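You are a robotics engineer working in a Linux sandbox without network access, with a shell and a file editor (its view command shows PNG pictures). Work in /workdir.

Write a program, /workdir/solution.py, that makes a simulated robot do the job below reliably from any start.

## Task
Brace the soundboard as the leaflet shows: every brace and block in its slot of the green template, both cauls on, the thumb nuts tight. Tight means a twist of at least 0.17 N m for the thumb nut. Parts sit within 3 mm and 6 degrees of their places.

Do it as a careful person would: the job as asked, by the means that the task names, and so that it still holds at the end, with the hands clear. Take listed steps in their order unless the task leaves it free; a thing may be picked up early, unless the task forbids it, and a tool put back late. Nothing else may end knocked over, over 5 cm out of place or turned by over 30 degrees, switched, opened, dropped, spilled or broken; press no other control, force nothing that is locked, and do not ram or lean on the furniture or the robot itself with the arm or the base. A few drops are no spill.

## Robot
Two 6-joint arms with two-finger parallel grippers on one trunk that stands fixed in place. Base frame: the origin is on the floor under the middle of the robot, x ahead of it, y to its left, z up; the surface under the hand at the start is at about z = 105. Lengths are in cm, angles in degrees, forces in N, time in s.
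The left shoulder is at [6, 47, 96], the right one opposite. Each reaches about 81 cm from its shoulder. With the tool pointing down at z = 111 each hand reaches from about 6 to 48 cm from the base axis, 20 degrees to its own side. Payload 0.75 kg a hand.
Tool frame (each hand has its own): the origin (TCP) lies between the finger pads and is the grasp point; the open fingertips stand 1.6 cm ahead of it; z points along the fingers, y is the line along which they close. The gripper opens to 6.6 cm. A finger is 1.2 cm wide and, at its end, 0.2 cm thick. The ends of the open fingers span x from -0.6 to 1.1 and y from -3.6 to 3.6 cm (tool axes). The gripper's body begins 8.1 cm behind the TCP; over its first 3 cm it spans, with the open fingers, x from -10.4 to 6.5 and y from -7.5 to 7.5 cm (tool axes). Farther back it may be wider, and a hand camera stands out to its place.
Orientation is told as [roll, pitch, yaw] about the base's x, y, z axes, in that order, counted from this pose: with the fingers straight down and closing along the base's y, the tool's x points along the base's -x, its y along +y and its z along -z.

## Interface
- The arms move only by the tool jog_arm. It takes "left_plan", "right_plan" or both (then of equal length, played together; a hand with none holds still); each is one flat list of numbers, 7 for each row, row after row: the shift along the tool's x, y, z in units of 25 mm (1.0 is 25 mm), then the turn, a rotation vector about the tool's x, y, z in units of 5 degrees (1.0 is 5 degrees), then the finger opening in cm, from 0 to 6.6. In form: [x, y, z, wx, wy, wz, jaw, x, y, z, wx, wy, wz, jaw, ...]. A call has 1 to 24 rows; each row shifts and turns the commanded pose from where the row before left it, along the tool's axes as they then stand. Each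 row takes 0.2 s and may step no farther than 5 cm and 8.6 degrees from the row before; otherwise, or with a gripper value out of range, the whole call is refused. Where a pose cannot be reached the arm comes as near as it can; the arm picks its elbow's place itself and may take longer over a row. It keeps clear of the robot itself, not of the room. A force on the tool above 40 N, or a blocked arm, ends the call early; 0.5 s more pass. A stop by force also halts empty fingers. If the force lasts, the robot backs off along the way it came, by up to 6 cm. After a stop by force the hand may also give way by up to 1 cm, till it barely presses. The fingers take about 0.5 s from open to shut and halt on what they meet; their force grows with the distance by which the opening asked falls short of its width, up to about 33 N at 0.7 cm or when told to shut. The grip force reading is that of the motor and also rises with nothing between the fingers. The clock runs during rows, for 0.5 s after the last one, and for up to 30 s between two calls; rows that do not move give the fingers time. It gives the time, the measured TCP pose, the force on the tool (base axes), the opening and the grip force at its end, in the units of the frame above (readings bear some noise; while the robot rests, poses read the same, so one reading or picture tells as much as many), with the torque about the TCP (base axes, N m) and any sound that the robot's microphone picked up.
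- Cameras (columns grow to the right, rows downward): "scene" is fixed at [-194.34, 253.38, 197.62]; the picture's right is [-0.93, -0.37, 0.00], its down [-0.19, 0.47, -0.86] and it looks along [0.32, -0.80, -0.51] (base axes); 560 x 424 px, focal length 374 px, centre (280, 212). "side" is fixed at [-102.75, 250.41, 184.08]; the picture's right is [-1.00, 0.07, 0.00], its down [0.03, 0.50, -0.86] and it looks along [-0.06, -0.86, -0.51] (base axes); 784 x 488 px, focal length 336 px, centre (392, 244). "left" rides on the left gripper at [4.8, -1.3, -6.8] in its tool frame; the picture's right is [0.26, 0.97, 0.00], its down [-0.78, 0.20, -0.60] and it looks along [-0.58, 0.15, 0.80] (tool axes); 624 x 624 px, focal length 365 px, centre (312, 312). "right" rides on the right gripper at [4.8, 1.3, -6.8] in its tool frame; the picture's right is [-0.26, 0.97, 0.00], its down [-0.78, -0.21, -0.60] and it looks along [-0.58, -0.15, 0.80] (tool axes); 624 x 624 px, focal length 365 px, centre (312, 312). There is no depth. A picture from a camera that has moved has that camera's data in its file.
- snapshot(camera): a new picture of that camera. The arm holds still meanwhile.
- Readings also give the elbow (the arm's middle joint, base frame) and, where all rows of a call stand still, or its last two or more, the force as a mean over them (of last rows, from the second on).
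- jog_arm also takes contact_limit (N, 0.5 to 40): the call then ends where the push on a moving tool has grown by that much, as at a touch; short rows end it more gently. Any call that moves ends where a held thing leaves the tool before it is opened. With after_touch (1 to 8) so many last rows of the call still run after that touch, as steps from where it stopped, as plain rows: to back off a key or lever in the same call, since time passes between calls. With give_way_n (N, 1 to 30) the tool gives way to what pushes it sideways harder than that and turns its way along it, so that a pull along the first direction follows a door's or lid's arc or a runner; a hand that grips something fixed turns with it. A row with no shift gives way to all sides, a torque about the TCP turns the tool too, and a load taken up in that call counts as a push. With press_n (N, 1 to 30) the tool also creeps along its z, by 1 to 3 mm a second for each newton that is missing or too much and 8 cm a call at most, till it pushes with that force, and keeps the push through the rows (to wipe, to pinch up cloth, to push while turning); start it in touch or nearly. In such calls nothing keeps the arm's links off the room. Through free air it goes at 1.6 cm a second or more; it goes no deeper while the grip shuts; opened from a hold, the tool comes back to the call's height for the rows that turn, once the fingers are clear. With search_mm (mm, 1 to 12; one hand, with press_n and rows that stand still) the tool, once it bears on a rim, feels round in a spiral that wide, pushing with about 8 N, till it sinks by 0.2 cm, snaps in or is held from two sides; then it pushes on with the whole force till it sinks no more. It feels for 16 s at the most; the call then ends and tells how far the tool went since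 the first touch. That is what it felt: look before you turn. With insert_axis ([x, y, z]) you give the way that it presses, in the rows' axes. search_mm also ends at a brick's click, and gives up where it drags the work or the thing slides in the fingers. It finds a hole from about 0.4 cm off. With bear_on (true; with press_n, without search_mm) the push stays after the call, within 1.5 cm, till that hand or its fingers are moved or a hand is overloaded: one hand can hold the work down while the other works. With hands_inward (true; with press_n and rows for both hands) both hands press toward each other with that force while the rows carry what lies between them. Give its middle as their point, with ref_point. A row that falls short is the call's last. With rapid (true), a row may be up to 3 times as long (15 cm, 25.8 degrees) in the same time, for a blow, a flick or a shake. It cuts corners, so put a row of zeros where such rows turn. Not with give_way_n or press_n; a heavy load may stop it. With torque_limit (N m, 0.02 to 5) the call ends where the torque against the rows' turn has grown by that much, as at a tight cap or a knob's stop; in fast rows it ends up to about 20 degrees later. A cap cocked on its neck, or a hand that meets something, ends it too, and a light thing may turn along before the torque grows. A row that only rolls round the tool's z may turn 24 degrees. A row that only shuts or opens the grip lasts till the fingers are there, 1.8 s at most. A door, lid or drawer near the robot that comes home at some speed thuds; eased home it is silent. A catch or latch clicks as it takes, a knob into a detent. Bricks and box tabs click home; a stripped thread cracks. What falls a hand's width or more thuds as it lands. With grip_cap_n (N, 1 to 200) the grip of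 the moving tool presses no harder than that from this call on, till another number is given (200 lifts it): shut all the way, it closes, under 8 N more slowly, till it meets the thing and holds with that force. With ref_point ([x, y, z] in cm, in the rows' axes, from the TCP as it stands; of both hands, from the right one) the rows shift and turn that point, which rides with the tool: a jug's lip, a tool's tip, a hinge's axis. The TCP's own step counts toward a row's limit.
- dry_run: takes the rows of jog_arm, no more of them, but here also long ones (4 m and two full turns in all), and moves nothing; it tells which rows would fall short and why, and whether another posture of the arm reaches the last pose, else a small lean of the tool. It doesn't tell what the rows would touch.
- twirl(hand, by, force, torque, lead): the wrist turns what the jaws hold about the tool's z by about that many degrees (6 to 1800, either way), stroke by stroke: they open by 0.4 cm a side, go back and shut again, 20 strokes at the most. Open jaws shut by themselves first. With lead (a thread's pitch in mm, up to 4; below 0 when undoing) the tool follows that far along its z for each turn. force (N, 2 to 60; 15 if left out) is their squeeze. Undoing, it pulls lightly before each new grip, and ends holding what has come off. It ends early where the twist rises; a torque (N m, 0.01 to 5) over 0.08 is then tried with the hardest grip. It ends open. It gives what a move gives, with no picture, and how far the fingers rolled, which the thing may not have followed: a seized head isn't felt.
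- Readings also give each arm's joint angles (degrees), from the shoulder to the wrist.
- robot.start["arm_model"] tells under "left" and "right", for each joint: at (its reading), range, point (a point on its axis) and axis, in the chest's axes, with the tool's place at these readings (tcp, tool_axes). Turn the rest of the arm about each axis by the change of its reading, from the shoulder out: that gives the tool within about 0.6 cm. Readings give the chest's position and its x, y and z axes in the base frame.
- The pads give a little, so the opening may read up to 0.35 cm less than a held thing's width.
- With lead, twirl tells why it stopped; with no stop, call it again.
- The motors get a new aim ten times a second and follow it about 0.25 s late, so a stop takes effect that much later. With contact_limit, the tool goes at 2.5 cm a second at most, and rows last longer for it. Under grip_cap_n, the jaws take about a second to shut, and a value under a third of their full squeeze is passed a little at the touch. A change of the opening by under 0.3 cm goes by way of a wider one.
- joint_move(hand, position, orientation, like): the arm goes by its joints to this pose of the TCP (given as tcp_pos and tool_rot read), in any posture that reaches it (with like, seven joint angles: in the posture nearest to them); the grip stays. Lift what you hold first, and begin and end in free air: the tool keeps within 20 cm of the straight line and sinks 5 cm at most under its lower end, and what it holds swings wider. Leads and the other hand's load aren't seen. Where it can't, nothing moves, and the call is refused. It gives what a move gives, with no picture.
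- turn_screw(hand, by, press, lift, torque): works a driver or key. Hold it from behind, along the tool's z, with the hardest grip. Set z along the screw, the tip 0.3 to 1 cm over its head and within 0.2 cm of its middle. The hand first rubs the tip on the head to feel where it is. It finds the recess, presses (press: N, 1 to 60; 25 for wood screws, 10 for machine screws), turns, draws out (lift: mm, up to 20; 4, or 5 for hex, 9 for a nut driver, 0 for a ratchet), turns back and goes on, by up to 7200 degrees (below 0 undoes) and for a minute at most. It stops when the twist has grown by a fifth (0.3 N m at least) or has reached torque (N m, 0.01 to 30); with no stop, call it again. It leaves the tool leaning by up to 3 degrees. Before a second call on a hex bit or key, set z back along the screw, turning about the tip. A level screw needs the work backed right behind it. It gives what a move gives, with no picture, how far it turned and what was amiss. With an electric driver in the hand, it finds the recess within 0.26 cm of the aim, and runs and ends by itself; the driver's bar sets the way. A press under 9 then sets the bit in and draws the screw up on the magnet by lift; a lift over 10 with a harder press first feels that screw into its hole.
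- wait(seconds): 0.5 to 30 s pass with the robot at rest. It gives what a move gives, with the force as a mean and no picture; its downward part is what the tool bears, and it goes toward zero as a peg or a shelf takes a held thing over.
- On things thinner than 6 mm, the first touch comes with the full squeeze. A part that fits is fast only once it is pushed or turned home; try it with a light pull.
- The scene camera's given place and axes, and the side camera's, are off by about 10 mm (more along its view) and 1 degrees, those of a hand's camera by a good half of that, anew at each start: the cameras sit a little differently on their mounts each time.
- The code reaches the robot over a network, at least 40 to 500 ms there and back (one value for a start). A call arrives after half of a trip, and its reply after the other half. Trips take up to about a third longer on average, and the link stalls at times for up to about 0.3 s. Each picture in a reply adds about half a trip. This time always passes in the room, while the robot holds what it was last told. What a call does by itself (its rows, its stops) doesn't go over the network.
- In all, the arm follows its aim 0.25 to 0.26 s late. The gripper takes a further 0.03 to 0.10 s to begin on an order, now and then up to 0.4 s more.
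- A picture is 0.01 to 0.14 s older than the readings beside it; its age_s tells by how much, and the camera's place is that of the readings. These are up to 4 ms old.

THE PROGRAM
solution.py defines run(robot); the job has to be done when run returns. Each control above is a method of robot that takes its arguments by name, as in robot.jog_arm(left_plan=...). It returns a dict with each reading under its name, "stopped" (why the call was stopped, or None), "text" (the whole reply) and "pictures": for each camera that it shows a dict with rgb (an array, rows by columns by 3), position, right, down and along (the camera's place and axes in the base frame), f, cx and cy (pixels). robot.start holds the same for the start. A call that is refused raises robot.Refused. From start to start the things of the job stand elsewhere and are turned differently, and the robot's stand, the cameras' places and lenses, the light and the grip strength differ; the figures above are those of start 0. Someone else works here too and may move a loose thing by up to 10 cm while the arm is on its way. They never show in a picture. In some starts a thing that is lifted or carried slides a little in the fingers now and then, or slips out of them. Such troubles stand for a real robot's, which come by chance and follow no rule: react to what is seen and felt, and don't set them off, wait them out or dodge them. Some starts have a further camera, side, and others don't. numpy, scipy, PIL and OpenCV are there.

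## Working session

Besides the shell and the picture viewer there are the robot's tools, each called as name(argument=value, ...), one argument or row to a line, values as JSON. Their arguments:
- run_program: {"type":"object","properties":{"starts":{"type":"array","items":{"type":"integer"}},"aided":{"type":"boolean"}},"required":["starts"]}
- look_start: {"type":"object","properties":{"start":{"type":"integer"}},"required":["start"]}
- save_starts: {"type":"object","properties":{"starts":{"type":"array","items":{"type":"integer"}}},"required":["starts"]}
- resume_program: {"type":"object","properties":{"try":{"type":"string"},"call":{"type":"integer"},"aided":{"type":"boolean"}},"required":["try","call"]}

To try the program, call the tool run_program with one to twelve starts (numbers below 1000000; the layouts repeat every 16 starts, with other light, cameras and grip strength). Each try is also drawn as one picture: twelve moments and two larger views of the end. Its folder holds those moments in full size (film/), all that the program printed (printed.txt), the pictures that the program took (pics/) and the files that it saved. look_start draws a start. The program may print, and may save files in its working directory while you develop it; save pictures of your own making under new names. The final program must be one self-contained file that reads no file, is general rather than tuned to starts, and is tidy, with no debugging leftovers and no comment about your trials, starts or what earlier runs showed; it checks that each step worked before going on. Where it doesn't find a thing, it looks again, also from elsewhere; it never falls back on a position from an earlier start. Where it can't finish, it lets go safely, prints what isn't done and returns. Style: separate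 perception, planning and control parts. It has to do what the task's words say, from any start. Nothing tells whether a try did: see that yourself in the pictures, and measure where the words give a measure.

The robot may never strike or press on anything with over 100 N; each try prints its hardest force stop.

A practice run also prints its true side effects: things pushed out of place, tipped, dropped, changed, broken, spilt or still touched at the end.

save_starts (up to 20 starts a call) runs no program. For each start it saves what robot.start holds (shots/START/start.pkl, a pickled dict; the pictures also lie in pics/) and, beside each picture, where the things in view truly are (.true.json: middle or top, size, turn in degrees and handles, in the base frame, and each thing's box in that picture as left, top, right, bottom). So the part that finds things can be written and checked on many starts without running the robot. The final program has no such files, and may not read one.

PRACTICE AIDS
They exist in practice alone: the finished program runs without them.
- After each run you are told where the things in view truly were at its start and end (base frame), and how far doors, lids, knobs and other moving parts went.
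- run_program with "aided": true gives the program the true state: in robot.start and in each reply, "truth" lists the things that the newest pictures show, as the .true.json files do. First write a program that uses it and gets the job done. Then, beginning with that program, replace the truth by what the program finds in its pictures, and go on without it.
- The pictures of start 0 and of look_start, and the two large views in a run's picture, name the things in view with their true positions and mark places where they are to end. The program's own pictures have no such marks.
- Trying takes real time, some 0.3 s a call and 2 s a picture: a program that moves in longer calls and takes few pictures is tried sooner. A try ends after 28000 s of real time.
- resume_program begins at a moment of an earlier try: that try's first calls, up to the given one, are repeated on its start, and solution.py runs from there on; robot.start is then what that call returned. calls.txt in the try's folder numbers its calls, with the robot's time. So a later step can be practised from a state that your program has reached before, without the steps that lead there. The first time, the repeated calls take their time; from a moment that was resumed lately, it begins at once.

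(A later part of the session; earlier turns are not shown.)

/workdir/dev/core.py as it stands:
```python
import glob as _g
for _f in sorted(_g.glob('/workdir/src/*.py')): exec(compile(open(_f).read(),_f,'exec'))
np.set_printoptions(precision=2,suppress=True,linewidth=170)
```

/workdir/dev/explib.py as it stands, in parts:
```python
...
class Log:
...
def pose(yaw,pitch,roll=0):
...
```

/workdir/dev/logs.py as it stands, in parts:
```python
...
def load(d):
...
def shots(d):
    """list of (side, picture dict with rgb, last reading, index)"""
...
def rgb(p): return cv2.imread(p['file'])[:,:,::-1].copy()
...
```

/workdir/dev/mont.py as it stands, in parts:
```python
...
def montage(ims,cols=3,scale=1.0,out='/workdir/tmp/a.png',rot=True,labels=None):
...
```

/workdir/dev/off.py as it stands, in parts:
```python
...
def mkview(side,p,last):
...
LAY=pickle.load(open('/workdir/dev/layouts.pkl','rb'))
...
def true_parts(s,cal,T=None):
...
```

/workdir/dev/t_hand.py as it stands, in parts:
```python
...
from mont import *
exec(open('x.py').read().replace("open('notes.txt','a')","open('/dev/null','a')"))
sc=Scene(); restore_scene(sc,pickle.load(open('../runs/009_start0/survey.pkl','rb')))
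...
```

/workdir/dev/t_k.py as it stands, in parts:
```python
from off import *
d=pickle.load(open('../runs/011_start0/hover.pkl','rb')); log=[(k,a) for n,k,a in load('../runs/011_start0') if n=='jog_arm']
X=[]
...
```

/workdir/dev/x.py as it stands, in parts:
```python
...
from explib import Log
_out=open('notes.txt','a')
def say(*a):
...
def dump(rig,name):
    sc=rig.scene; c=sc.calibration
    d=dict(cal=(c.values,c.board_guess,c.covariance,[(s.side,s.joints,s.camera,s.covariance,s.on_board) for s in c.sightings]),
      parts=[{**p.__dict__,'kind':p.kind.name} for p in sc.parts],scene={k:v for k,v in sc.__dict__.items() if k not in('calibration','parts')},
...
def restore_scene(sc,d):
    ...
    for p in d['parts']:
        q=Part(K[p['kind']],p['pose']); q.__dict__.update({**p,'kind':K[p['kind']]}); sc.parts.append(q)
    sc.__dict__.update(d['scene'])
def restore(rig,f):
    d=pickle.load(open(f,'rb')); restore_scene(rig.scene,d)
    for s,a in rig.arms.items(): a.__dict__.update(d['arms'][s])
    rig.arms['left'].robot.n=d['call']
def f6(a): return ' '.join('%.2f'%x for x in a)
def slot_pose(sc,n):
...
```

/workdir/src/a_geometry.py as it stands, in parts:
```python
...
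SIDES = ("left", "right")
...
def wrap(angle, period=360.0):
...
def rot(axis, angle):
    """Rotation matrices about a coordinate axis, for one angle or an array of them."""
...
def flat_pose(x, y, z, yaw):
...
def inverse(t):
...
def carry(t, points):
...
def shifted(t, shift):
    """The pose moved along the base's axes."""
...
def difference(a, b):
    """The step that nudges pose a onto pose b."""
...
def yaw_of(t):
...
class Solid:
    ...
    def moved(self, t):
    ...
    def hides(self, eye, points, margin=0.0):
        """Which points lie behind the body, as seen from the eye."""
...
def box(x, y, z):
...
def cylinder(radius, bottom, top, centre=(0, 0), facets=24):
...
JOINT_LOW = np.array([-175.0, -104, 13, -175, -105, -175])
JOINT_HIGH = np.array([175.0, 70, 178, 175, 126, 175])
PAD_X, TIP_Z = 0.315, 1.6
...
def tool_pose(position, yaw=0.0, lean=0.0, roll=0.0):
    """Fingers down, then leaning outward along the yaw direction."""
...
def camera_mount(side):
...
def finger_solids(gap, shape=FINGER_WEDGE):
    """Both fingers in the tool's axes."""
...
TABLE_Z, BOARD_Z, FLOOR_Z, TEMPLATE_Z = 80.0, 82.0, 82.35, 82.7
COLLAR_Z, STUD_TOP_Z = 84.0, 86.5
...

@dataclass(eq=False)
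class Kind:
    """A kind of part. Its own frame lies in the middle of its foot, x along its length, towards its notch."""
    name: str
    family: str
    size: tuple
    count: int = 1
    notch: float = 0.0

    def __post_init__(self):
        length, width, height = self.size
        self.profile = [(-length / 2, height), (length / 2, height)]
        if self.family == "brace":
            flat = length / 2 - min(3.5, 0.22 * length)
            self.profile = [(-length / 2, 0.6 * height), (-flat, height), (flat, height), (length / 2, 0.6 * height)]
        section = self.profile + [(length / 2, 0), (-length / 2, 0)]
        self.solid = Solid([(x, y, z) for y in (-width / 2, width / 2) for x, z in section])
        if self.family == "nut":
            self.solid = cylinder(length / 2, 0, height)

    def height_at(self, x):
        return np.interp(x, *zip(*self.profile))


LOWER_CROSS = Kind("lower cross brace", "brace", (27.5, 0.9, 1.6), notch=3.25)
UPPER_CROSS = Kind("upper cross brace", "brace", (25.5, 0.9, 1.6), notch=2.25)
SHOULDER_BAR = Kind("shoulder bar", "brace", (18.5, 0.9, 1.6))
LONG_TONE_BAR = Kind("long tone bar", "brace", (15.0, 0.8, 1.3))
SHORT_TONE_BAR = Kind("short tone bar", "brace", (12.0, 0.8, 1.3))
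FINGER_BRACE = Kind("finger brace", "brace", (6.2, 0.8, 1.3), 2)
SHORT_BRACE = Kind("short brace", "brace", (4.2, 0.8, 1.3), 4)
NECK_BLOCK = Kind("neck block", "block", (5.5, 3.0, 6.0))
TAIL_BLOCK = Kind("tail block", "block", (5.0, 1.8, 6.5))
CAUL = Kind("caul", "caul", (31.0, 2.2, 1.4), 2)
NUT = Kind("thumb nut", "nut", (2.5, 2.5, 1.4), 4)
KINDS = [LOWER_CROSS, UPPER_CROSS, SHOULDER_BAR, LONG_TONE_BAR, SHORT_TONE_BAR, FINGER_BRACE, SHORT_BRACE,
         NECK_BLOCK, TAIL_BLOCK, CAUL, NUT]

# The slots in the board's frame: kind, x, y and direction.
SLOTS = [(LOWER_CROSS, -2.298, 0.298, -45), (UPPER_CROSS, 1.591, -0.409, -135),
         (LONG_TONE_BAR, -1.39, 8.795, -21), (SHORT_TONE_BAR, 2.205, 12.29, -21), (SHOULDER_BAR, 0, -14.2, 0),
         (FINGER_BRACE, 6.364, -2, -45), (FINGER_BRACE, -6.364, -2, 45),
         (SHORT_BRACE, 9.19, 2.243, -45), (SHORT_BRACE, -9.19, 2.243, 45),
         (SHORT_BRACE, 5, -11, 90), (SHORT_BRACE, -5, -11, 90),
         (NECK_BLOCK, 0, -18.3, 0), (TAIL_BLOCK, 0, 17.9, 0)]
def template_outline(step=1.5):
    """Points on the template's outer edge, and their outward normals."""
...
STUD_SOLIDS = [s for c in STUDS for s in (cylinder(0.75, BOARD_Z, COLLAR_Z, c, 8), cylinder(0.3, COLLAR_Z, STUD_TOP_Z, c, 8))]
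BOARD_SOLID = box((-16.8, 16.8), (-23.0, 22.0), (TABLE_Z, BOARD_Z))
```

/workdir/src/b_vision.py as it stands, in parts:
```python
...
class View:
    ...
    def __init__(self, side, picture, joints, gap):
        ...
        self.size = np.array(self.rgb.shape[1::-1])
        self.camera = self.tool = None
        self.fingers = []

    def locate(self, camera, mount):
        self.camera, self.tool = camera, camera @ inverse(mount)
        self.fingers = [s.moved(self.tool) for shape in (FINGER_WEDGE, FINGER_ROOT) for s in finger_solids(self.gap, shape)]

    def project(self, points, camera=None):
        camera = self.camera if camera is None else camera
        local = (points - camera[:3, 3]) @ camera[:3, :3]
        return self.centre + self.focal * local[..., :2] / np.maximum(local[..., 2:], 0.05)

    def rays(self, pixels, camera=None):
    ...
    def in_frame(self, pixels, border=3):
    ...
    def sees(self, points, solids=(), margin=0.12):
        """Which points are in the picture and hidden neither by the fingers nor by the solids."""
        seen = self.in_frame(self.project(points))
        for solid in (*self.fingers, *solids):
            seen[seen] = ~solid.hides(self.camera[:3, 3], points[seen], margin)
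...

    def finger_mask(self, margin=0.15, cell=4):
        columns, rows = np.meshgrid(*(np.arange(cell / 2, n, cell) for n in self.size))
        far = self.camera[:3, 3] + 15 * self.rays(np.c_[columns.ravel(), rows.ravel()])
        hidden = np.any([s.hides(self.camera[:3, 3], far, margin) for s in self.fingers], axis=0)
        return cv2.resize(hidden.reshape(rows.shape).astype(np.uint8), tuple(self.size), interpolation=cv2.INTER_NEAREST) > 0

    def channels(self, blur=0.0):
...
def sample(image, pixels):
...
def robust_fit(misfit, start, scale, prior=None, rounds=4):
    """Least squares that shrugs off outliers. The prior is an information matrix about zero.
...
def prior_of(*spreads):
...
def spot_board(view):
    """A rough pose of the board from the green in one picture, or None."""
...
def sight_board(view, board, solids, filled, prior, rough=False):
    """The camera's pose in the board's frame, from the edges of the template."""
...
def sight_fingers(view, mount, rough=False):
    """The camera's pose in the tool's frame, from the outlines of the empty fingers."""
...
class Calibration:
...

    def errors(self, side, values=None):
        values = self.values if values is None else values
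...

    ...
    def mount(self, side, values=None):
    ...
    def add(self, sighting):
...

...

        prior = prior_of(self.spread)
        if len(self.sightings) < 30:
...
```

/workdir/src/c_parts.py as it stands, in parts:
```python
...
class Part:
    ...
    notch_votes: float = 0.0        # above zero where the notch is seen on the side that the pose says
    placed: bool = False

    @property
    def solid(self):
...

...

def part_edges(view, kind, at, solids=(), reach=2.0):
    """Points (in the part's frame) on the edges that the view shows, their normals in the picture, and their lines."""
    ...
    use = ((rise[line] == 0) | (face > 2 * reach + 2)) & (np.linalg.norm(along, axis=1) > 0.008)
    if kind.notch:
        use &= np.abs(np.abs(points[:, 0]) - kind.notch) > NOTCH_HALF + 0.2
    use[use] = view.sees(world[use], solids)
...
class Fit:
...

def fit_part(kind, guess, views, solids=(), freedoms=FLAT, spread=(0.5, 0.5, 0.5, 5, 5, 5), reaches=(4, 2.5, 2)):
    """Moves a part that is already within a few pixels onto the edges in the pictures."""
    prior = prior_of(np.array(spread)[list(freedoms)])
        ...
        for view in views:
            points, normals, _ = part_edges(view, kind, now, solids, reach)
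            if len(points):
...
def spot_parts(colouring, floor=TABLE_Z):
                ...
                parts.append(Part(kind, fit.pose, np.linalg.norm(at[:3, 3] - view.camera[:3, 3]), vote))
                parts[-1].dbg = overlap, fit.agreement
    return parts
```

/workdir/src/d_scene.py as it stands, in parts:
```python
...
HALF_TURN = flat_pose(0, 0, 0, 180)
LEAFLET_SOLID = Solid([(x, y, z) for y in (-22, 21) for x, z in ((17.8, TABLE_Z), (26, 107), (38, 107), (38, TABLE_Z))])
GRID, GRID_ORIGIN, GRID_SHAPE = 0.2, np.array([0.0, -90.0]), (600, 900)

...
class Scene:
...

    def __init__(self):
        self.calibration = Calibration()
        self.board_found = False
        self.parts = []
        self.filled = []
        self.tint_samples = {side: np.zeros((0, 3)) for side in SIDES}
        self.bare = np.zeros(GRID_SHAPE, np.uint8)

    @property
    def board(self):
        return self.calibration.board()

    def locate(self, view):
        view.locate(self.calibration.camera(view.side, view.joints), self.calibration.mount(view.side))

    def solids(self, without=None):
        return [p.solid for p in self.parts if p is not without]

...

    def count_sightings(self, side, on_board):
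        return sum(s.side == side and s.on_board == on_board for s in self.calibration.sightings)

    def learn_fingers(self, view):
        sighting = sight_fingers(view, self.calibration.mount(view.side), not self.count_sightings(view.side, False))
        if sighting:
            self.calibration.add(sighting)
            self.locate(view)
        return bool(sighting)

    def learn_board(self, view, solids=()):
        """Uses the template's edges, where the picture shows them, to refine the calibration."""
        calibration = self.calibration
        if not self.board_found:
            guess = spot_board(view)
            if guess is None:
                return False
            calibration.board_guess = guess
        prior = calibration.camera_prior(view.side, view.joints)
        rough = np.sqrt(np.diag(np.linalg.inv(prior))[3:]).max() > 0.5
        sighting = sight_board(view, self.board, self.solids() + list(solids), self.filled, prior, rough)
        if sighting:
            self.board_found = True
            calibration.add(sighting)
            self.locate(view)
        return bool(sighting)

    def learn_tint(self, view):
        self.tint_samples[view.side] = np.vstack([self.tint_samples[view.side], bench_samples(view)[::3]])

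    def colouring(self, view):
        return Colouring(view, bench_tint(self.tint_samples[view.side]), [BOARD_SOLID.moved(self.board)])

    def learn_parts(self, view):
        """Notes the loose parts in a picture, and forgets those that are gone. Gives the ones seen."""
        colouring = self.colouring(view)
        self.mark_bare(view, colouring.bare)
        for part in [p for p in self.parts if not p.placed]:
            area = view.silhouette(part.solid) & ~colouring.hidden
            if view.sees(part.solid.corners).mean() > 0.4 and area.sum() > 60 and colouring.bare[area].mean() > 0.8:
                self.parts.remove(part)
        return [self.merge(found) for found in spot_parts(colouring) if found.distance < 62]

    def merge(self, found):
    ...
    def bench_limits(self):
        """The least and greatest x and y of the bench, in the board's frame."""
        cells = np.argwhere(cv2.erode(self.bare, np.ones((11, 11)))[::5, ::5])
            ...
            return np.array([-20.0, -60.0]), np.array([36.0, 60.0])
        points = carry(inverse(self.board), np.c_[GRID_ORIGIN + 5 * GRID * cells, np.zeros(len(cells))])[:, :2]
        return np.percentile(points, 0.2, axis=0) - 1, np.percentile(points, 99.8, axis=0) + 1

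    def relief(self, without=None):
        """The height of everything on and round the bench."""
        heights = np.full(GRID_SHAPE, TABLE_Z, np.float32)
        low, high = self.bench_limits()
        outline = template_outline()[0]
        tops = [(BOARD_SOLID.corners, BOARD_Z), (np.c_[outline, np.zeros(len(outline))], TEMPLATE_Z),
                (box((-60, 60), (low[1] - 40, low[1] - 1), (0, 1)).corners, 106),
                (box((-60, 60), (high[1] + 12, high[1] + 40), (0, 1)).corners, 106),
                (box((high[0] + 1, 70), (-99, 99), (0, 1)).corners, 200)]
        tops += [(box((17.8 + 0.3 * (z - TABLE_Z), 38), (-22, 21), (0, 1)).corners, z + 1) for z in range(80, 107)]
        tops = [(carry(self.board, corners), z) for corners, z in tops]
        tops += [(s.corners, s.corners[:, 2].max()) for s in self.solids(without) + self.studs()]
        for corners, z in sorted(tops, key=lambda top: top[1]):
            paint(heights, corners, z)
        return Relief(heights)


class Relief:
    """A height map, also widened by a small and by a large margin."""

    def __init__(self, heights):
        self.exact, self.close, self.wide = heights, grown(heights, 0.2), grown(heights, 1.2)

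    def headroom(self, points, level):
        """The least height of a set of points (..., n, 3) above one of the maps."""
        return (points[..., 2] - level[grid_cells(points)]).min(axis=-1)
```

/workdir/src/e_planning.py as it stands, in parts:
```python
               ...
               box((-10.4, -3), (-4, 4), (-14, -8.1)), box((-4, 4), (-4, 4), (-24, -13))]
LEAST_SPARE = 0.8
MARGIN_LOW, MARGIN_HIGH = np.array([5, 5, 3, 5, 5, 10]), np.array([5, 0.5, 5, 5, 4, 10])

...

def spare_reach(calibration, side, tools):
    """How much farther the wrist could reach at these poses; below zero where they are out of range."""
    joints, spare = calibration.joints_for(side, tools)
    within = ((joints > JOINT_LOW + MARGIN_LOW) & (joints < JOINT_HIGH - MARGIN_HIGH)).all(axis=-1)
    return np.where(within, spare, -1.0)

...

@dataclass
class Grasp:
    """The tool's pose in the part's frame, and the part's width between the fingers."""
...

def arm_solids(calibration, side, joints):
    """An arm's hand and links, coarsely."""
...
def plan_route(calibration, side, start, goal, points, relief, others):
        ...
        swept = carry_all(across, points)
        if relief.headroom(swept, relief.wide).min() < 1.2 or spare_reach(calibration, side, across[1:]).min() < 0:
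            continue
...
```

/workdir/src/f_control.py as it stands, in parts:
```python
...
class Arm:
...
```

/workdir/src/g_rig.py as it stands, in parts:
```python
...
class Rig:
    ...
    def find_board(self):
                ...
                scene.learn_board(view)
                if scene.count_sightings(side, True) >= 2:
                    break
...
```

```bash
cd /workdir/dev
cat > t_plan.py <<'E'
from off import *
import sys
def true_scene(s):
    sc=Scene(); b=[t for t in LAY[s] if t['name']=='bracing board']; c=b[0]['centre'] if b else [50,2]
    sc.calibration.board_guess=flat_pose(c[0],c[1]+.5,0,0)
    sc.parts=[Part(k,T) for k,T in true_parts(s,sc.calibration)]
    sc.bench_limits=lambda:(np.array([-21.3,-63]),np.array([38.7,62]))
    return sc
if __name__=='__main__':
  LEAST_SPARE=float(sys.argv[1])
  for s in range(16):
    sc=true_scene(s); o=[]
    slots=[(k,sc.board@flat_pose(x,y,FLOOR_Z,yaw)) for k,x,y,yaw in SLOTS]+[(CAUL,sc.board@flat_pose(0,y,COLLAR_Z,0)) for y in(-2,-14.2)]
    for n,(k,G) in enumerate(slots):
        best=None
        for p in [p for p in sc.parts if p.kind is k and not p.placed]:
            c=best_carry(sc,sc.relief(p),k,p.pose,[G] if k.notch else [G,G@HALF_TURN])
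            if c and (not best or c.cost<best[0].cost): best=c,p
        if best: p=best[1]; p.pose=best[0].goal
        else:
            P=[p for p in sc.parts if p.kind is k and not p.placed]
            if not P: o.append('%d:none'%n); continue
            p=P[0]; o.append('%d(%.0f,%.0f,%.0f)'%(n,*p.pose[:2,3],wrap(yaw_of(p.pose),360 if k.notch else 180))); p.pose=G
        p.placed=True
    print(s,sc.board[:2,3],' '.join(o))
E
time python t_plan.py 1.2
```

```text
0 [50.   7.5] 1(48,39,-1) 4(71,52,-65) 12(40,-46,-32)
1 [65.   7.5] 1(74,36,-6) 4(57,45,10) 5(64,59,58) 6(52,49,-4) 7(58,60,64) 8(50,-47,-62) 9(62,52,-69) 10(63,-30,-16) 12(53,-35,5) 13(66,-19,0)
2 [50.  -2.5] 1(50,32,-1) 4(56,23,6) 6(72,30,45) 10(35,26,-43) 12(52,-46,-7)
3 [50.  -7.5] 1(47,25,-1) 4(49,40,-90) 5(42,30,19) 6(34,41,-36) 9(40,38,25) 10(72,-37,-44)
4 [50.   7.5] 1(52,38,5) 4(44,42,0) 6(79,38,-30) 9(76,53,86) 12(78,-20,-79)
5 [50.   7.5] 1(53,33,0) 4(46,42,3) 12(55,-37,-25)
6 [55.   7.5] 0(66,34,172) 1(53,39,-1) 3(79,45,57) 4(48,44,3) 6(47,59,-34) 9(54,-49,-19) 12(74,-48,-71)
7 [55.   2.5] 1(72,50,-14) 4(48,38,0) 6(57,57,-2) 9(64,-48,71) 12(36,-32,76)
8 [50.   7.5] 1(66,58,166) 4(46,45,-3) 10(75,38,-84) 12(35,-30,-40)
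9 [50.   7.5] 1(56,58,-28) 4(47,42,-8) 9(70,45,58) 12(57,-34,62)
10 [50.   2.5] 1(52,34,2) 3(72,44,-85) 4(44,38,-1) 6(34,45,1) 9(66,29,72) 10(74,-30,80) 12(62,-43,-48)
11 [50.  -2.5] 1(46,51,18) 4(41,31,-11) 6(41,42,81) 10(49,42,-77) 12(37,-57,67)
12 [50.  -2.5] 1(52,30,-3) 4(47,35,1) 6(54,50,75) 10(43,54,42) 12(73,-40,64)
13 [50.   7.5] 1(65,48,-173) 4(43,42,0) 12(68,-32,19)
14 [50.   2.5] 1(49,34,0) 3(71,36,-73) 4(42,39,-16) 6(62,42,74) 12(39,-47,-83)
15 [50.  -2.5] 1(50,28,1) 4(45,43,1) 6(49,54,51) 10(70,25,-84) 12(73,-38,-57)
real	0m27.549s
user	0m24.075s
sys	0m2.667s
```

```bash
cd /workdir; python - <<'E'
p='src/e_planning.py'; s=open(p).read()
a=s.index('@dataclass\nclass Grasp'); b=s.index('def arm_solids')
s=s[:a]+'''@dataclass(eq=False)
class Grasp:
    """The tool's pose in the part's frame before and after the fingers shut, and the part's width between them.

    The two differ where the hand comes in aslant, to reach farther, and the fingers roll the part square.
    """
    tool: np.ndarray
    held: np.ndarray
    width: float
    opening: float
    roll: float
    cost: float


def pinch(point, yaw, lean, roll=0.0):
    """The tool pose that puts the middle of the fingertips on a point."""
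    tool = pose(rotation=rot(2, yaw) @ rot(0, roll)) @ tool_pose((0, 0, 0), 0, lean)
    return shifted(tool, np.asarray(point) - carry(tool, (PAD_X, 0, TIP_Z)))


def grasps_of(kind):
    length, width, height = kind.size
    offsets, yaws, rolls = [0.0], (0, 180), (0, -12, 12, -22, 22, -30, 30, -36, 36)
    foot = {"brace": 0.55, "block": 2.2, "caul": 0.3, "nut": 0.3}[kind.family]
    if kind.family in ("brace", "caul"):
        offsets = [u for u in np.arange(-9, 9.1, 1.5) if abs(u) <= 0.3 * length - 1 or not u]
        offsets = [u for u in offsets if not kind.notch or abs(u - kind.notch) > 1.9]
    else:
        yaws = (0, 90, 180, 270) if kind.family == "block" else range(0, 360, 15)
    rolls = {"brace": rolls, "block": rolls[:5]}.get(kind.family, (0,))
    grasps = []
    for u, yaw, lean, roll in itertools.product(offsets, yaws, range(-25, 61, 5), rolls):
        if roll and (lean < 0 or lean % 10 or np.hypot(lean, roll) > 56):
            continue
        crosswise = kind.family == "block" and yaw % 180
        span = length if crosswise else width
        point = (u, 0, foot + 0.49 * abs(np.sin(np.radians(lean))) + 0.004 * abs(roll))
        cost = (lean / (30 if lean > 0 else 15)) ** 2 + (u / 4) ** 2 + 0.7 * bool(crosswise) + (2 + (roll / 15) ** 2) * bool(roll)
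        grasps.append(Grasp(pinch(point, yaw, lean, roll), pinch(point, yaw, lean), span, min(span + 1.2, 6.6), roll, cost))
    return grasps


GRASPS = {kind: grasps_of(kind) for kind in KINDS}


def posture_costs(calibration, side, tools):
    """How awkward it is to work at these poses; infinite where they are out of reach."""
    joints, spare = calibration.joints_for(side, tools)
    costs = 2.0 / np.maximum(spare, 0.1) + (joints[..., 5] / 150) ** 4 + (joints[..., 3] / 70) ** 2
    return np.where((spare > WORKING_SPARE) & in_range(joints), costs, np.inf)


def resting_places(scene, relief, kind):
    """Free places on the bench where a part can be set down to be taken anew. The strip before the board serves both arms."""
    low, high = scene.bench_limits()
    yaws = np.arange(0, 360 if kind.notch else 180, 30)
    places = [(x, y, yaw) for x in np.arange(low[0] + 6, 16, 6) for y in np.arange(low[1] + 8, high[1] - 6, 6) for yaw in yaws]
    strip = max(low[0] + 1.2, min((low[0] - BOARD_HALF) / 2, -BOARD_HALF - 2.2), -BOARD_HALF - 3.5)
    places += [(strip, y, yaw) for y in np.arange(-24, 24.1, 3) for yaw in yaws if yaw % 180 == 90]
    places = np.array(places)
    poses = scene.board @ pose(np.c_[places[:, :2], np.full(len(places), TABLE_Z)], rot(2, places[:, 2]))
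    points = carry_all(poses, PART_SKIN[kind])
    on_strip = places[:, 0] == strip
    free = np.where(on_strip, relief.close[grid_cells(points)].max(axis=1), relief.wide[grid_cells(points)].max(axis=1)) < TABLE_Z + 0.1
    inside = (carry_all(inverse(scene.board), points)[..., :2] > low + np.where(on_strip, 0.5, 3.0)[:, None, None]).all(axis=(1, 2))
    return poses[free & inside & ((scene.bare[grid_cells(points)].mean(axis=1) > 0.8) | on_strip)]


@dataclass
class Carry:
    """One arm takes a part with this grasp and sets it down at this pose."""
    side: str
    grasp: Grasp
    goal: np.ndarray


def plan_carries(scene, part, goals, extra_costs=None, shunned=()):
    """The easiest series of up to three carries that brings a part to one of the goals, and its cost.

    extra_costs(side, grasps) adds to the cost of the last carry. The shunned grasps aren't used for the first.
    """
    relief, grasps = scene.relief(part), GRASPS[part.kind]
    nodes = np.concatenate([[part.pose], goals, resting_places(scene, relief, part.kind)])
    first_rest = 1 + len(goals)
    square = np.flatnonzero([not g.roll for g in grasps])
    tools, helds, own = (np.array([getattr(g, name) for g in grasps]) for name in ("tool", "held", "cost"))
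    shapes, shape_of = np.unique(helds.round(6), axis=0, return_inverse=True)
    put = np.array([posture_costs(scene.calibration, side, nodes[:, None] @ shapes)[:, shape_of.ravel()] for side in SIDES])
    take = np.full_like(put, np.inf)
    take[:, first_rest:, square] = put[:, first_rest:, square]
    take[:, 0] = [posture_costs(scene.calibration, side, part.pose @ tools) for side in SIDES]
    take += own + CARRY_COST
    put[:, 0] = np.inf
    put[:, 1:first_rest] += np.where([bool(g.roll) for g in grasps], np.inf, 0)
    if extra_costs:
        put[:, 1:first_rest] += np.array([extra_costs(side, grasps) for side in SIDES])[:, None]
    for side, grasp in shunned:
        take[SIDES.index(side), 0, grasps.index(grasp)] += 3
    checked = set()
    for _ in range(150):
        cost, path = cheapest_path(take, put, first_rest)
        if path is None:
            break
        blocked = False
        for s, g, start, end in path:
            for table, node, tool in ((take, start, grasps[g].tool), (put, end, grasps[g].held)):
                if (id(table), node, g) not in checked:
                    checked.add((id(table), node, g))
                    if not hand_is_clear(relief, nodes[node] @ tool, (grasps[g].width + 0.4, grasps[g].opening)):
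                        table[:, node, g], blocked = np.inf, True
        if not blocked:
            return [Carry(SIDES[s], grasps[g], nodes[end]) for s, g, _, end in path], cost
    return None, np.inf


def cheapest_path(take, put, first_rest):
    """From node 0 to a goal, given the costs (side, node, grasp) of taking and putting. Steps are (side, grasp, from, to)."""
    reached = np.r_[0.0, np.full(take.shape[1] - 1, np.inf)]
    layers, best = [], (np.inf, None)
    for _ in range(3):
        holding = take + reached[:, None]
        origin = holding.argmin(axis=1)
        total = put + holding.min(axis=1)[:, None]
        total = np.moveaxis(total, 1, 0).reshape(len(reached), -1)
        layers.append((origin, total.argmin(axis=1)))
        reached = total.min(axis=1)
        node = 1 + reached[1:first_rest].argmin()
        if reached[node] < best[0]:
            best, path = (reached[node], []), []
            for origin, choice in layers[::-1]:
                s, g = divmod(choice[node], take.shape[2])
                best[1].insert(0, (s, g, origin[s, g], node))
                node = origin[s, g]
        if best[0] < (len(layers) + 1) * (CARRY_COST + 0.5):
            break
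    return best


'''+s[b:]
s=s.replace("            best, path = (reached[node], []), []\n","            best = reached[node], []\n")
s=s.replace("LEAST_SPARE = 0.8\n","LEAST_SPARE, WORKING_SPARE = 0.8, 1.1\nCARRY_COST = 3.0\n")
s=s.replace('''    joints, spare = calibration.joints_for(side, tools)
    within = ((joints > JOINT_LOW + MARGIN_LOW) & (joints < JOINT_HIGH - MARGIN_HIGH)).all(axis=-1)
    return np.where(within, spare, -1.0)''','''    joints, spare = calibration.joints_for(side, tools)
    return np.where(in_range(joints), spare, -1.0)''')
s=s.replace('''def spare_reach''','''def in_range(joints):
    return ((joints > JOINT_LOW + MARGIN_LOW) & (joints < JOINT_HIGH - MARGIN_HIGH)).all(axis=-1)


def spare_reach''')
open(p,'w').write(s)
p='src/a_geometry.py'; s=open(p).read()
s=s.replace("BOARD_SOLID = box((-16.8, 16.8),","BOARD_HALF = 16.8\nBOARD_SOLID = box((-BOARD_HALF, BOARD_HALF),")
open(p,'w').write(s)
E
cd dev; cat > t_plan.py <<'E'
from off import *
import sys
def true_scene(s):
    sc=Scene(); b=[t for t in LAY[s] if t['name']=='bracing board']; c=b[0]['centre'] if b else [50,2]
    sc.calibration.board_guess=flat_pose(c[0],c[1]+.5,0,0)
    sc.parts=[Part(k,T) for k,T in true_parts(s,sc.calibration)]
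    sc.bench_limits=lambda:(np.array([-21.3,-63]),np.array([38.7,62])); sc.bare[:]=1
    return sc
def gdesc(g):
    T=g.held; return 'u%.0f/l%.0f'%(carry(T,(PAD_X,0,TIP_Z))[0],np.degrees(np.arcsin(T[2,0])*-1))+('/r%d'%g.roll if g.roll else '')
if __name__=='__main__':
  for s in map(int,sys.argv[1:]):
    sc=true_scene(s); o=[]; t0=time.time()
    slots=[(k,sc.board@flat_pose(x,y,FLOOR_Z,yaw)) for k,x,y,yaw in SLOTS]+[(CAUL,sc.board@flat_pose(0,y,COLLAR_Z,0)) for y in(-2,-14.2)]
    for n,(k,G) in enumerate(slots):
        P=[p for p in sc.parts if p.kind is k and not p.placed]
        if not P: o.append('%d:none'%n); continue
        R=[(*plan_carries(sc,p,[G] if k.notch else [G,G@HALF_TURN]),p) for p in P]
        c,cost,p=min(R,key=lambda r:r[1])
        if not c: o.append('%d:FAIL(%.0f,%.0f,%.0f)'%(n,*p.pose[:2,3],yaw_of(p.pose)))
        elif len(c)>1 or cost>8: o.append('%d:'%n+'>'.join(x.side[0]+(gdesc(x.grasp) if x.grasp.roll or x.grasp.cost>2.5 else '') for x in c))
        p.pose=G; p.placed=True
    print(s,' '.join(o),'%.0fs'%(time.time()-t0),flush=True)
E
python t_plan.py 0 1 2 3 4 5 6 7 > ../tmp/p1.txt & python t_plan.py 8 9 10 11 12 13 14 15 > ../tmp/p2.txt; wait; cat ../tmp/p1.txt ../tmp/p2.txt
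```

```text
0 1:l>r 4:lu0/l-0/r-22>r 12:r>l 13:r 9s
1 1:FAIL(74,36,-6) 4:l>r>r 5:FAIL(64,59,-122) 6:l>r>r 7:FAIL(58,60,64) 8:r>ru0/l50 9:FAIL(62,52,-69) 10:FAIL(63,-30,-16) 12:r>l 13:FAIL(66,-19,0) 12s
2 1:l>r 4:l>r 6:lu0/l20/r-22>r 10:l>r 12:r>l 9s
3 1:l>r 4:l>r 5:FAIL(42,30,-161) 6:l>r 7:FAIL(40,38,-155) 9:l>r 10:ru0/l20/r30>r 12:r>l 8s
4 1:l>r 4:l>r 6:lu0/l50>l 9:r>r 10:lu0/l10/r-30>r 12:FAIL(78,-20,101) 13:r 9s
5 1:l>r 4:l>r 12:r>l 13:r 8s
6 0:l>l 1:l>ru4/l35 3:lu2/l30/r-30>l 4:l>r 6:l>r 9:FAIL(54,-49,161) 12:ru0/l30/r22>l 13:FAIL(54,-19,-2) 10s
7 1:l>r 4:l>r 6:l>r 9:r>r 12:r>l 6s
8 1:l>r 4:l>r 9:ru0/l50 10:lu0/l-0/r-30>r 12:r>l 13:r 10s
9 1:l>r 4:l>r 9:r>r 10:l>l 12:r>l 13:r 10s
10 1:l>r 3:lu0/l-0/r22>l 4:l>r 6:l>r 9:lu0/l-0/r-22>r 10:ru0/l20/r-30>r 12:r>l 8s
11 1:l>r 4:l>r 6:l>r 10:l>r 12:r>l 8s
12 1:l>r 4:l>r 6:l>r 10:l>r 12:r>l 8s
13 1:l>r 4:l>r 12:r>l 13:r 9s
14 1:l>r 3:lu2/l20/r12>l 4:l>r 6:l>r 12:r>l 8s
15 1:l>r 4:l>r 6:l>r 10:lu0/l20/r22>r 12:r>l 7s
```

```bash
cd /workdir/dev; cat > t_goal.py <<'E'
from t_plan import *
for bx,by in ((50,7),(50,-3),(50,-8),(55,7),(55,2),(65,7)):
    sc=Scene(); sc.calibration.board_guess=flat_pose(bx,by+.5,0,0); sc.bench_limits=lambda:(np.array([-21.3,-63]),np.array([38.7,62]))
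    slots=[(k,sc.board@flat_pose(x,y,FLOOR_Z,yaw)) for k,x,y,yaw in SLOTS]+[(CAUL,sc.board@flat_pose(0,y,COLLAR_Z,0)) for y in(-2,-14.2)]
    o=[]
    for n,(k,G) in enumerate(slots):
        rel=sc.relief(); gs=[g for g in GRASPS[k] if not g.roll]; T=np.array([g.tool for g in gs]); best=[]
        for side in SIDES:
            sp=spare_reach(sc.calibration,side,G@T)
            for i in np.flatnonzero(sp>0.3):
                g=gs[i]; t=G@g.tool
                f=min(rel.headroom(carry(t,finger_skin(gap)),rel.close) for gap in (g.width+.4,g.opening)); b=rel.headroom(carry(t,BODY_SKIN),rel.wide)
                best.append(((f>.1 and b>.3,min(sp[i],2.0),-g.cost),side,g,sp[i],f,b))
        if best:
            _,side,g,sp,f,b=max(best,key=lambda x:x[0])
            if not(sp>=2 and _[0] and g.cost<2.5):
                o.append('%d:%s %s sp%.1f'%(n,side[0],gdesc(g),sp)+('' if _[0] else ' BLOCK f%.1f b%.1f'%(f,b)))
        else: o.append('%d:UNREACH'%n)
        sc.parts.append(Part(k,G,placed=True))
    print(bx,by,' | '.join(o))
E
python t_goal.py
```

```text
50 7 
50 -3 
50 -8 5:l u0/l55 sp2.4 BLOCK f0.2 b-1.0 | 7:l u0/l45 sp1.0
55 7 1:r u4/l35 sp2.9 | 9:r u0/l60 sp1.1 BLOCK f-0.2 b-0.6
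55 2 9:r u0/l50 sp2.2
65 7 1:r u4/l60 sp2.3 BLOCK f0.2 b-0.6 | 4:r u-2/l45 sp2.0 | 5:l u0/l60 sp1.1 BLOCK f-0.1 b-1.9 | 6:r u0/l45 sp1.2 | 7:UNREACH | 8:r u0/l50 sp1.4 | 9:UNREACH | 10:r u0/l60 sp1.1 BLOCK f-0.2 b-0.6 | 13:l u-1/l50 sp2.1 | 14:r u-4/l40 sp3.0
```

```bash
cd /workdir; cat > solution.py <<'E'
import sys; sys.path.insert(0,'/workdir/dev')
exec(open('/workdir/dev/core.py').read()); exec(open('/workdir/dev/x.py').read())
def run(robot):
    r=Log(robot); rig=Rig(r); sc=rig.scene; restore(rig,'/workdir/runs/011_start0/survey.pkl')
    L,R=rig.arms['left'],rig.arms['right']; L.trim=np.zeros(6); R.trim=np.zeros(6)
    caul=min([p for p in sc.parts if p.kind is CAUL],key=lambda p:abs(p.pose[1,3])); nut=min([p for p in sc.parts if p.kind is NUT],key=lambda p:p.pose[0,3])
    e=min((carry(caul.pose,(s*13.8,0,1.4)) for s in(1,-1)),key=lambda x:x[0])
    rig.travel('right',pinch(e+UP*2.5,20,0),6.6); rig.look('right')
    rig.travel('right',pinch(nut.centre+UP*2.5,0,0),6.6); rig.look('right')
    stud=carry(sc.board,(-13.8,-14.2,83))
    rig.travel('right',pinch(stud+(0,0,5),53,20),6.6); rig.look('right')
    T=pinch(stud,53,20); R.follow(straight(R.tool,T,1),4.0); R.set_jaw(0); say('gap',R.gap,R.force)
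    T0=R.tool
    for k in (.5,1,1.5,2,2.5,3):
        R.follow(straight(R.tool,shifted(T0,k*np.array([-.6,-.8,0])),.5),in_touch=True); say(k,f6(R.tool[:3,3]-T0[:3,3]),R.force)
    R.follow([R.tool]*2); R.set_jaw(5); R.follow(straight(R.tool,shifted(R.tool,UP*6))); 
    v=R.snapshot(); say([t for t in r.truth if 'board' in t['name']])
    dump(rig,'x')
E
```

```text
(no output)
```

resume_program(
  try="runs/011_start0",
  call=38,
  aided=true,
)

```text
start 0: the program ran to its end; ended at 80 s after 18 calls; force stops 0; side effects: none; picture: runs/016_start0/film.png
truly, at the start (base frame, cm): lower cross brace middle [47.8, 35.2, 80.8], turned -3.0 degrees; upper cross brace middle [48.3, 38.6, 80.8], turned -1.0 degrees; long tone bar middle [45.5, 61.2, 80.6], turned -46.0 degrees; short tone bar middle [50.5, 47.2, 80.6], turned -120.0 degrees; shoulder bar middle [70.7, 51.8, 80.8], turned -65.0 degrees; finger brace middle [33.4, 32.3, 80.6], turned 0.0 degrees; short brace middle [37.1, 55.8, 80.6], turned -110.0 degrees; finger brace middle [41.9, 46.2, 80.6], turned -20.0 degrees; short brace middle [51.3, 31.6, 80.6], turned -9.0 degrees; neck block middle [56.5, -46.7, 83.0], turned -179.0 degrees; tail block middle [40.1, -46.1, 83.2], turned -122.0 degrees; walnut caul middle [51.1, -19.4, 80.7], turned 4.0 degrees; walnut caul middle [47.9, -28.0, 80.7], turned 1.0 degrees; thumb nut middle [49.3, -41.4, 80.7], turned -39.0 degrees; bracing board middle [50.0, 7.0, 83.3], turned -90.0 degrees
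truly, at the end (base frame, cm): lower cross brace middle [47.8, 35.2, 80.8], turned -3.0 degrees; upper cross brace middle [48.3, 38.6, 80.8], turned -1.0 degrees; long tone bar middle [45.5, 61.2, 80.6], turned -46.0 degrees; short tone bar middle [50.5, 47.2, 80.6], turned -120.0 degrees; shoulder bar middle [70.7, 51.8, 80.8], turned -65.0 degrees; finger brace middle [41.9, 46.2, 80.6], turned -20.0 degrees; short brace middle [51.3, 31.6, 80.6], turned -9.0 degrees; tail block middle [40.1, -46.1, 83.2], turned -122.0 degrees; walnut caul middle [51.1, -19.4, 80.7], turned 4.0 degrees; walnut caul middle [47.9, -28.0, 80.7], turned 1.0 degrees; bracing board middle [48.5, 5.2, 83.3], turned -89.0 degrees
```

```bash
cd /workdir/dev; d=$(ls -d ../runs/* | tail -1); cat $d/notes.txt; python -c "
from mont import *
import glob
f=sorted(glob.glob('$d/pics/*.png'))
montage(f[-4:-1],3,0.85)"
```

```text
gap 1.46 [0.4 0.6 7.2]
0.5 -0.04 -0.05 0.03 [12.1 15.3 -9.1]
1 -0.24 -0.38 0.02 [12.  15.6 -9.5]
1.5 -0.60 -0.87 0.05 [10.2 14.6 -8.6]
2 -0.85 -1.19 0.05 [11.3 15.  -8.5]
2.5 -1.14 -1.63 0.08 [ 12.   15.8 -10.4]
3 -1.37 -1.98 0.09 [10.5 14.3 -9.8]
[{'name': 'bracing board', 'centre': [48.5, 5.2, 83.3], 'size': [45.0, 33.6, 6.5], 'yaw': -89.0, 'tilt': 0, 'foot_top_z': [80.0, 86.5]}]
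DUMP x call 56 clock 80.4
```

View /workdir/tmp/a.png

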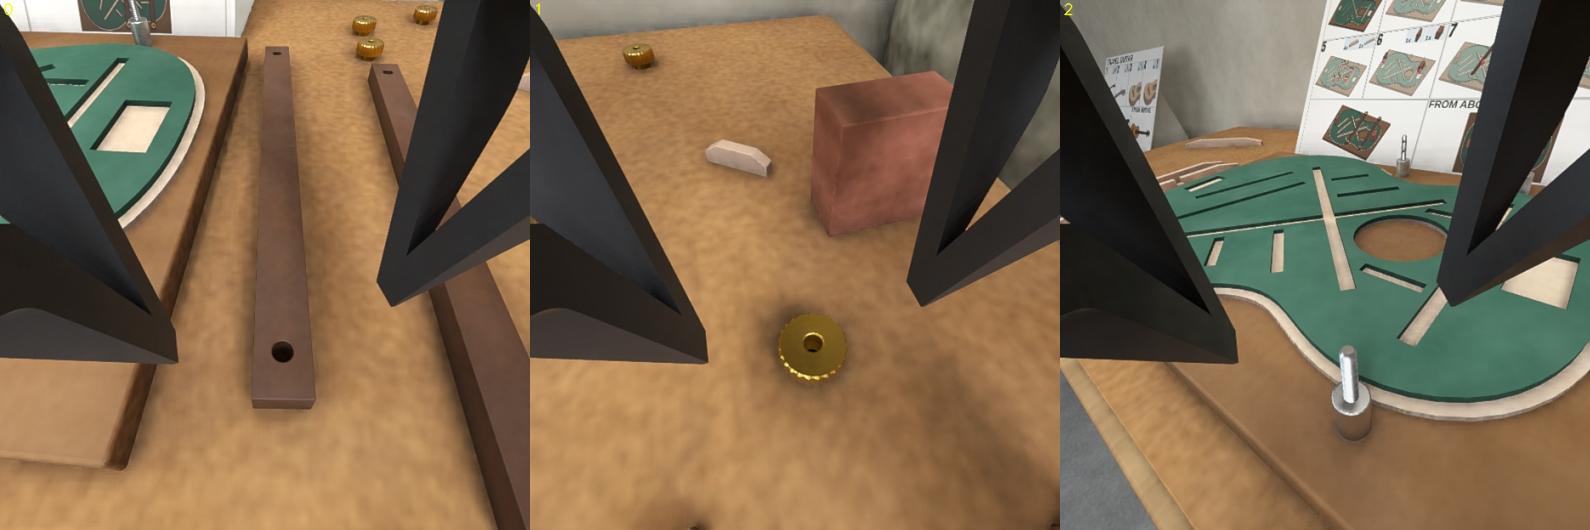

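```bash
cd /workdir
python - <<'E'
p='src/b_vision.py'; s=open(p).read()
s=s.replace('''        self.fingers = [s.moved(self.tool) for shape in (FINGER_WEDGE, FINGER_ROOT) for s in finger_solids(self.gap, shape)]
''','''        self.fingers = [s.moved(self.tool) for shape in (FINGER_WEDGE, FINGER_ROOT) for s in finger_solids(self.gap, shape)]
        if self.near_finger is None:
            r, g, b = self.channels(1.0)
            black = (np.maximum(np.maximum(r, g), b) < 100) & (r < 1.25 * b + 8) & (g < 1.25 * r + 6)
            black = cv2.morphologyEx((black & self.finger_mask(0.4)).astype(np.uint8), cv2.MORPH_OPEN, np.ones((5, 5)))
            self.near_finger = cv2.dilate(black | self.finger_mask(-0.1, FINGER_WEDGE), np.ones((9, 9)))
''')
s=s.replace("        self.camera = self.tool = None\n","        self.camera = self.tool = self.near_finger = None\n")
s=s.replace('''        seen = self.in_frame(self.project(points))
        for solid in (*self.fingers, *solids):''','''        pixels = self.project(points)
        seen = self.in_frame(pixels) & (sample(self.near_finger, pixels) == 0)
        for solid in solids:''')
s=s.replace('''    def finger_mask(self, margin=0.15, cell=4):''','''    def finger_mask(self, margin=0.15, shape=None, cell=4):''')
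s=s.replace('''        hidden = np.any([s.hides(self.camera[:3, 3], far, margin) for s in self.fingers], axis=0)''','''        solids = self.fingers[:2] if shape else self.fingers
        hidden = np.any([s.hides(self.camera[:3, 3], far, margin) for s in solids], axis=0)''')
s=s.replace("def finger_mask(self, margin=0.15, shape=None, cell=4)","def finger_mask(self, margin=0.15, tips_only=False, cell=4)").replace("self.fingers[:2] if shape else","self.fingers[:2] if tips_only else").replace("self.finger_mask(-0.1, FINGER_WEDGE)","self.finger_mask(-0.1, True)")
# calibration with a movable board
a=s.index('    def __init__(self):\n        self.values = np.zeros(33)'); b=s.index('    def errors(self')
s=s[:a]+'''    def __init__(self):
        self.values = np.zeros(33)
        self.covariance = np.diag(np.concatenate([self.SPREAD, self.SPREAD, [10, 10, 15]]) ** 2)
        self.before = self.values, self.covariance
        self.board_guess = np.eye(4)
        self.sightings = []
        self.nominal_mounts = {side: camera_mount(side) for side in SIDES}

    def loosen_board(self, shift, angle, guess=None):
        """The board may have moved by about so much: earlier sightings no longer pin it down."""
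        if guess is not None:
            step = inverse(self.board_guess) @ guess
            self.values = np.r_[self.values[:30], step[:2, 3], yaw_of(step)]
        self.covariance = self.covariance + np.diag(np.r_[np.zeros(30), shift, shift, angle] ** 2)
        self.before, self.sightings = (self.values, self.covariance), []

'''+s[b:]
a=s.index('        prior = prior_of(self.spread)')
s=s[:a]+'''        centre, prior = self.before[0], np.linalg.inv(self.before[1])
        step = robust_fit(lambda v: misfit(centre + v) / 30, self.values - centre, 1.0, prior / 900, 2)[0]
        step, information, _ = robust_fit(lambda v: misfit(centre + v) / 2.5, step, 1.0, prior / 6.25, 3)
        self.values, self.covariance = centre + step, np.linalg.inv(6.25 * information + prior)
'''
open(p,'w').write(s)

p='src/d_scene.py'; s=open(p).read()
s=s.replace("        self.board_found = False\n","        self.home = None\n        self.counts = dict.fromkeys(itertools.product(SIDES, (\"board\", \"fingers\")), 0)\n")
a=s.index('    def count_sightings'); b=s.index('    def learn_tint')
s=s[:a]+'''    def learn_fingers(self, view):
        sighting = sight_fingers(view, self.calibration.mount(view.side), not self.counts[view.side, "fingers"])
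        if sighting:
            self.counts[view.side, "fingers"] += 1
            self.calibration.add(sighting)
            self.locate(view)
        return bool(sighting)

    def learn_board(self, view, solids=()):
        """Uses the template's edges, where the picture shows them, to refine the calibration."""
        calibration = self.calibration
        if self.home is None:
            guess = spot_board(view)
            if guess is None:
                return False
            calibration.board_guess = guess
        prior = calibration.camera_prior(view.side, view.joints)
        rough = np.sqrt(np.diag(np.linalg.inv(prior))).max() > 0.5
        filled = [p.slot for p in self.parts if p.slot is not None]
        sighting = sight_board(view, self.board, self.solids() + list(solids), filled, prior, rough)
        if sighting:
            self.counts[view.side, "board"] += 1
            before = self.board
            calibration.add(sighting)
            self.board_moved(before)
            self.locate(view)
        return bool(sighting)

    def board_moved(self, before):
        """Takes along what lies on the board."""
        self.home = self.board if self.home is None or self.at_home else self.home
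        for part in self.parts:
            if part.pose[2, 3] > BOARD_Z - 0.5:
                part.pose = self.board @ inverse(before) @ part.pose

    def loosen_board(self, shift, angle, guess=None):
        before, self.at_home = self.board, False
        self.calibration.loosen_board(shift, angle, guess)
        self.board_moved(before)

'''+s[b:]
s=s.replace("        self.filled = []\n","").replace("        self.home = None\n","        self.home, self.at_home = None, True\n")
s=s.replace("points = carry(inverse(self.board), np.c_[GRID_ORIGIN","points = carry(inverse(self.home), np.c_[GRID_ORIGIN").replace("of the bench, in the board's frame.","of the bench, in the frame that the board had at first.")
a=s.index('    def relief(self')
s=s[:a]+'''    def relief(self, without=None):
        """The height of everything on and round the bench."""
        low, high = self.bench_limits()
        fixed = [(box((-60, 60), (low[1] - 40, low[1] - 1), (0, 1)).corners, 106),
                 (box((-60, 60), (high[1] + 12, high[1] + 40), (0, 1)).corners, 106),
                 (box((high[0] + 1, 70), (-99, 99), (0, 1)).corners, 200)]
        fixed += [(box((LEAFLET_X + 0.3 * (z - TABLE_Z), 38), (-22, 21), (0, 1)).corners, z + 1) for z in range(80, 107)]
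        tops = [(carry(self.home, corners), z) for corners, z in fixed]
        tops += [(carry(self.board, BOARD_SOLID.corners), BOARD_Z), (carry(self.board, TEMPLATE_RIM), TEMPLATE_Z)]
        tops += [(s.corners, s.corners[:, 2].max()) for s in self.solids(without) + self.studs()]
        heights, strays = np.full((2, *GRID_SHAPE), TABLE_Z, np.float32)
        for corners, z in sorted(tops, key=lambda top: top[1]):
            paint(heights, corners, z)
        for part in sorted((p for p in self.parts if p is not without and p.on_bench), key=lambda p: p.kind.size[2]):
            paint(strays, (part.solid.corners[:, None] + STRAY_RING).reshape(-1, 3), part.solid.corners[:, 2].max())
        return Relief(heights, strays)


class Relief:
    """A height map, also widened by a small margin, by a large one, and by how far loose things may have been moved."""

    def __init__(self, heights, strays):
        self.exact, self.close, self.wide = heights, grown(heights, 0.2), grown(heights, 1.2)
        self.roomy = np.maximum(self.wide, strays)

    def headroom(self, points, level):
        """The least height of a set of points (..., n, 3) above one of the maps."""
        return (points[..., 2] - level[grid_cells(points)]).min(axis=-1)
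'''
a=s.index('LEAFLET_SOLID'); b=s.index('GRID, GRID_ORIGIN')
s=s[:a]+'''LEAFLET_X = 17.8
TEMPLATE_RIM = np.c_[template_outline()[0], np.zeros(len(template_outline()[0]))]
STRAY_RING = cylinder(11, 0, 1, facets=12).corners[::2]
'''+s[b:]
open(p,'w').write(s)

p='src/c_parts.py'; s=open(p).read()
s=s.replace('''    placed: bool = False

''','''    slot: int = None                # the number of the place that it has been put in

    @property
    def placed(self):
        return self.slot is not None

    @property
    def on_bench(self):
        return self.pose[2, 3] < BOARD_Z - 0.5

''')
s=s.replace("                parts[-1].dbg = overlap, fit.agreement\n","")
s=s.replace("def part_edges(view, kind, at, solids=(), reach=2.0):","def part_edges(view, kind, at, solids=(), reach=2.0, sunk=False):")
s=s.replace("    if kind.notch:\n        use &=","    if sunk:\n        use &= points[:, 2] > TEMPLATE_Z - FLOOR_Z + 0.1\n    if kind.notch:\n        use &=")
s=s.replace("reaches=(4, 2.5, 2)):\n    \"\"\"Moves a part","reaches=(4, 2.5, 2), sunk=False):\n    \"\"\"Moves a part").replace("part_edges(view, kind, now, solids, reach)","part_edges(view, kind, now, solids, reach, sunk)")
open(p,'w').write(s)

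p='src/e_planning.py'; s=open(p).read()
s=s.replace("relief.headroom(swept, relief.wide).min() < 1.2","relief.headroom(swept, relief.roomy).min() < 1.2")
s=s.replace("poses = scene.board @ pose(np.c_[places","poses = scene.home @ pose(np.c_[places").replace("carry_all(inverse(scene.board), points)[..., :2] > low","carry_all(inverse(scene.home), points)[..., :2] > low")
open(p,'w').write(s)

p='src/g_rig.py'; s=open(p).read()
s=s.replace('scene.count_sightings(side, True) >= 2','scene.counts[side, "board"] >= 2')
open(p,'w').write(s)

p='dev/x.py'; s=open(p).read()
s=s.replace("cal=(c.values,c.board_guess,c.covariance,[","before=c.before,cal=(c.values,c.board_guess,c.covariance,[")
s=s.replace("    sc.__dict__.update(d['scene'])","    sc.__dict__.update(d['scene'])\n    if 'before' in d: c.before=d['before']\n    else: sc.home=sc.board; sc.counts={k:3 for k in sc.counts}")
s=s.replace("q.__dict__.update({**p,'kind':K[p['kind']]})","p.pop('placed',0); q.__dict__.update({**p,'kind':K[p['kind']]})")
s=s.replace("    for s,a in rig.arms.items(): a.__dict__.update(d['arms'][s])","    for s,a in rig.arms.items():\n        a.__dict__.update(d['arms'][s])\n        if a.trim.shape!=(6,): a.trim=np.zeros(6)")
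open(p,'w').write(s)
E
cd dev; cat > t_fm.py <<'E'
from off import *
from mont import *
exec(open('x.py').read().replace("open('notes.txt','a')","open('/dev/null','a')"))
sc=Scene(); restore_scene(sc,pickle.load(open('../runs/011_start0/hover.pkl','rb')))
S=shots('../runs/011_start0'); ims=[]
V=[mkview(*S[i][:3]) for i in (-2,-3)]
for v in V: sc.locate(v)
for s in (3,9): V+=[survey(s)[1][4]]
for v in V:
    im=v.rgb[:,:,::-1].copy(); c=cv2.findContours(v.near_finger,cv2.RETR_LIST,cv2.CHAIN_APPROX_NONE)[0]; cv2.drawContours(im,c,-1,(0,0,255)); ims.append(im)
p=[p for p in sc.parts if p.kind is LOWER_CROSS][0]
f=fit_part(p.kind,p.pose,V[:1],[],range(6),(.3,.05,.2,1,2,.3)); print(difference(p.pose,f.pose),f.errors,f.agreement)
for q in V[0].project(carry(f.pose,part_edges(V[0],p.kind,f.pose)[0])): cv2.circle(ims[0],tuple(q.astype(int)),1,(255,0,0),-1)
montage(ims,4,.7)
E
python t_fm.py
```

```text
[-0.01 -0.03 -0.18  0.06 -0.02  0.02] [0.27 0.03 0.08 0.85 0.51 0.12] 1.0
```

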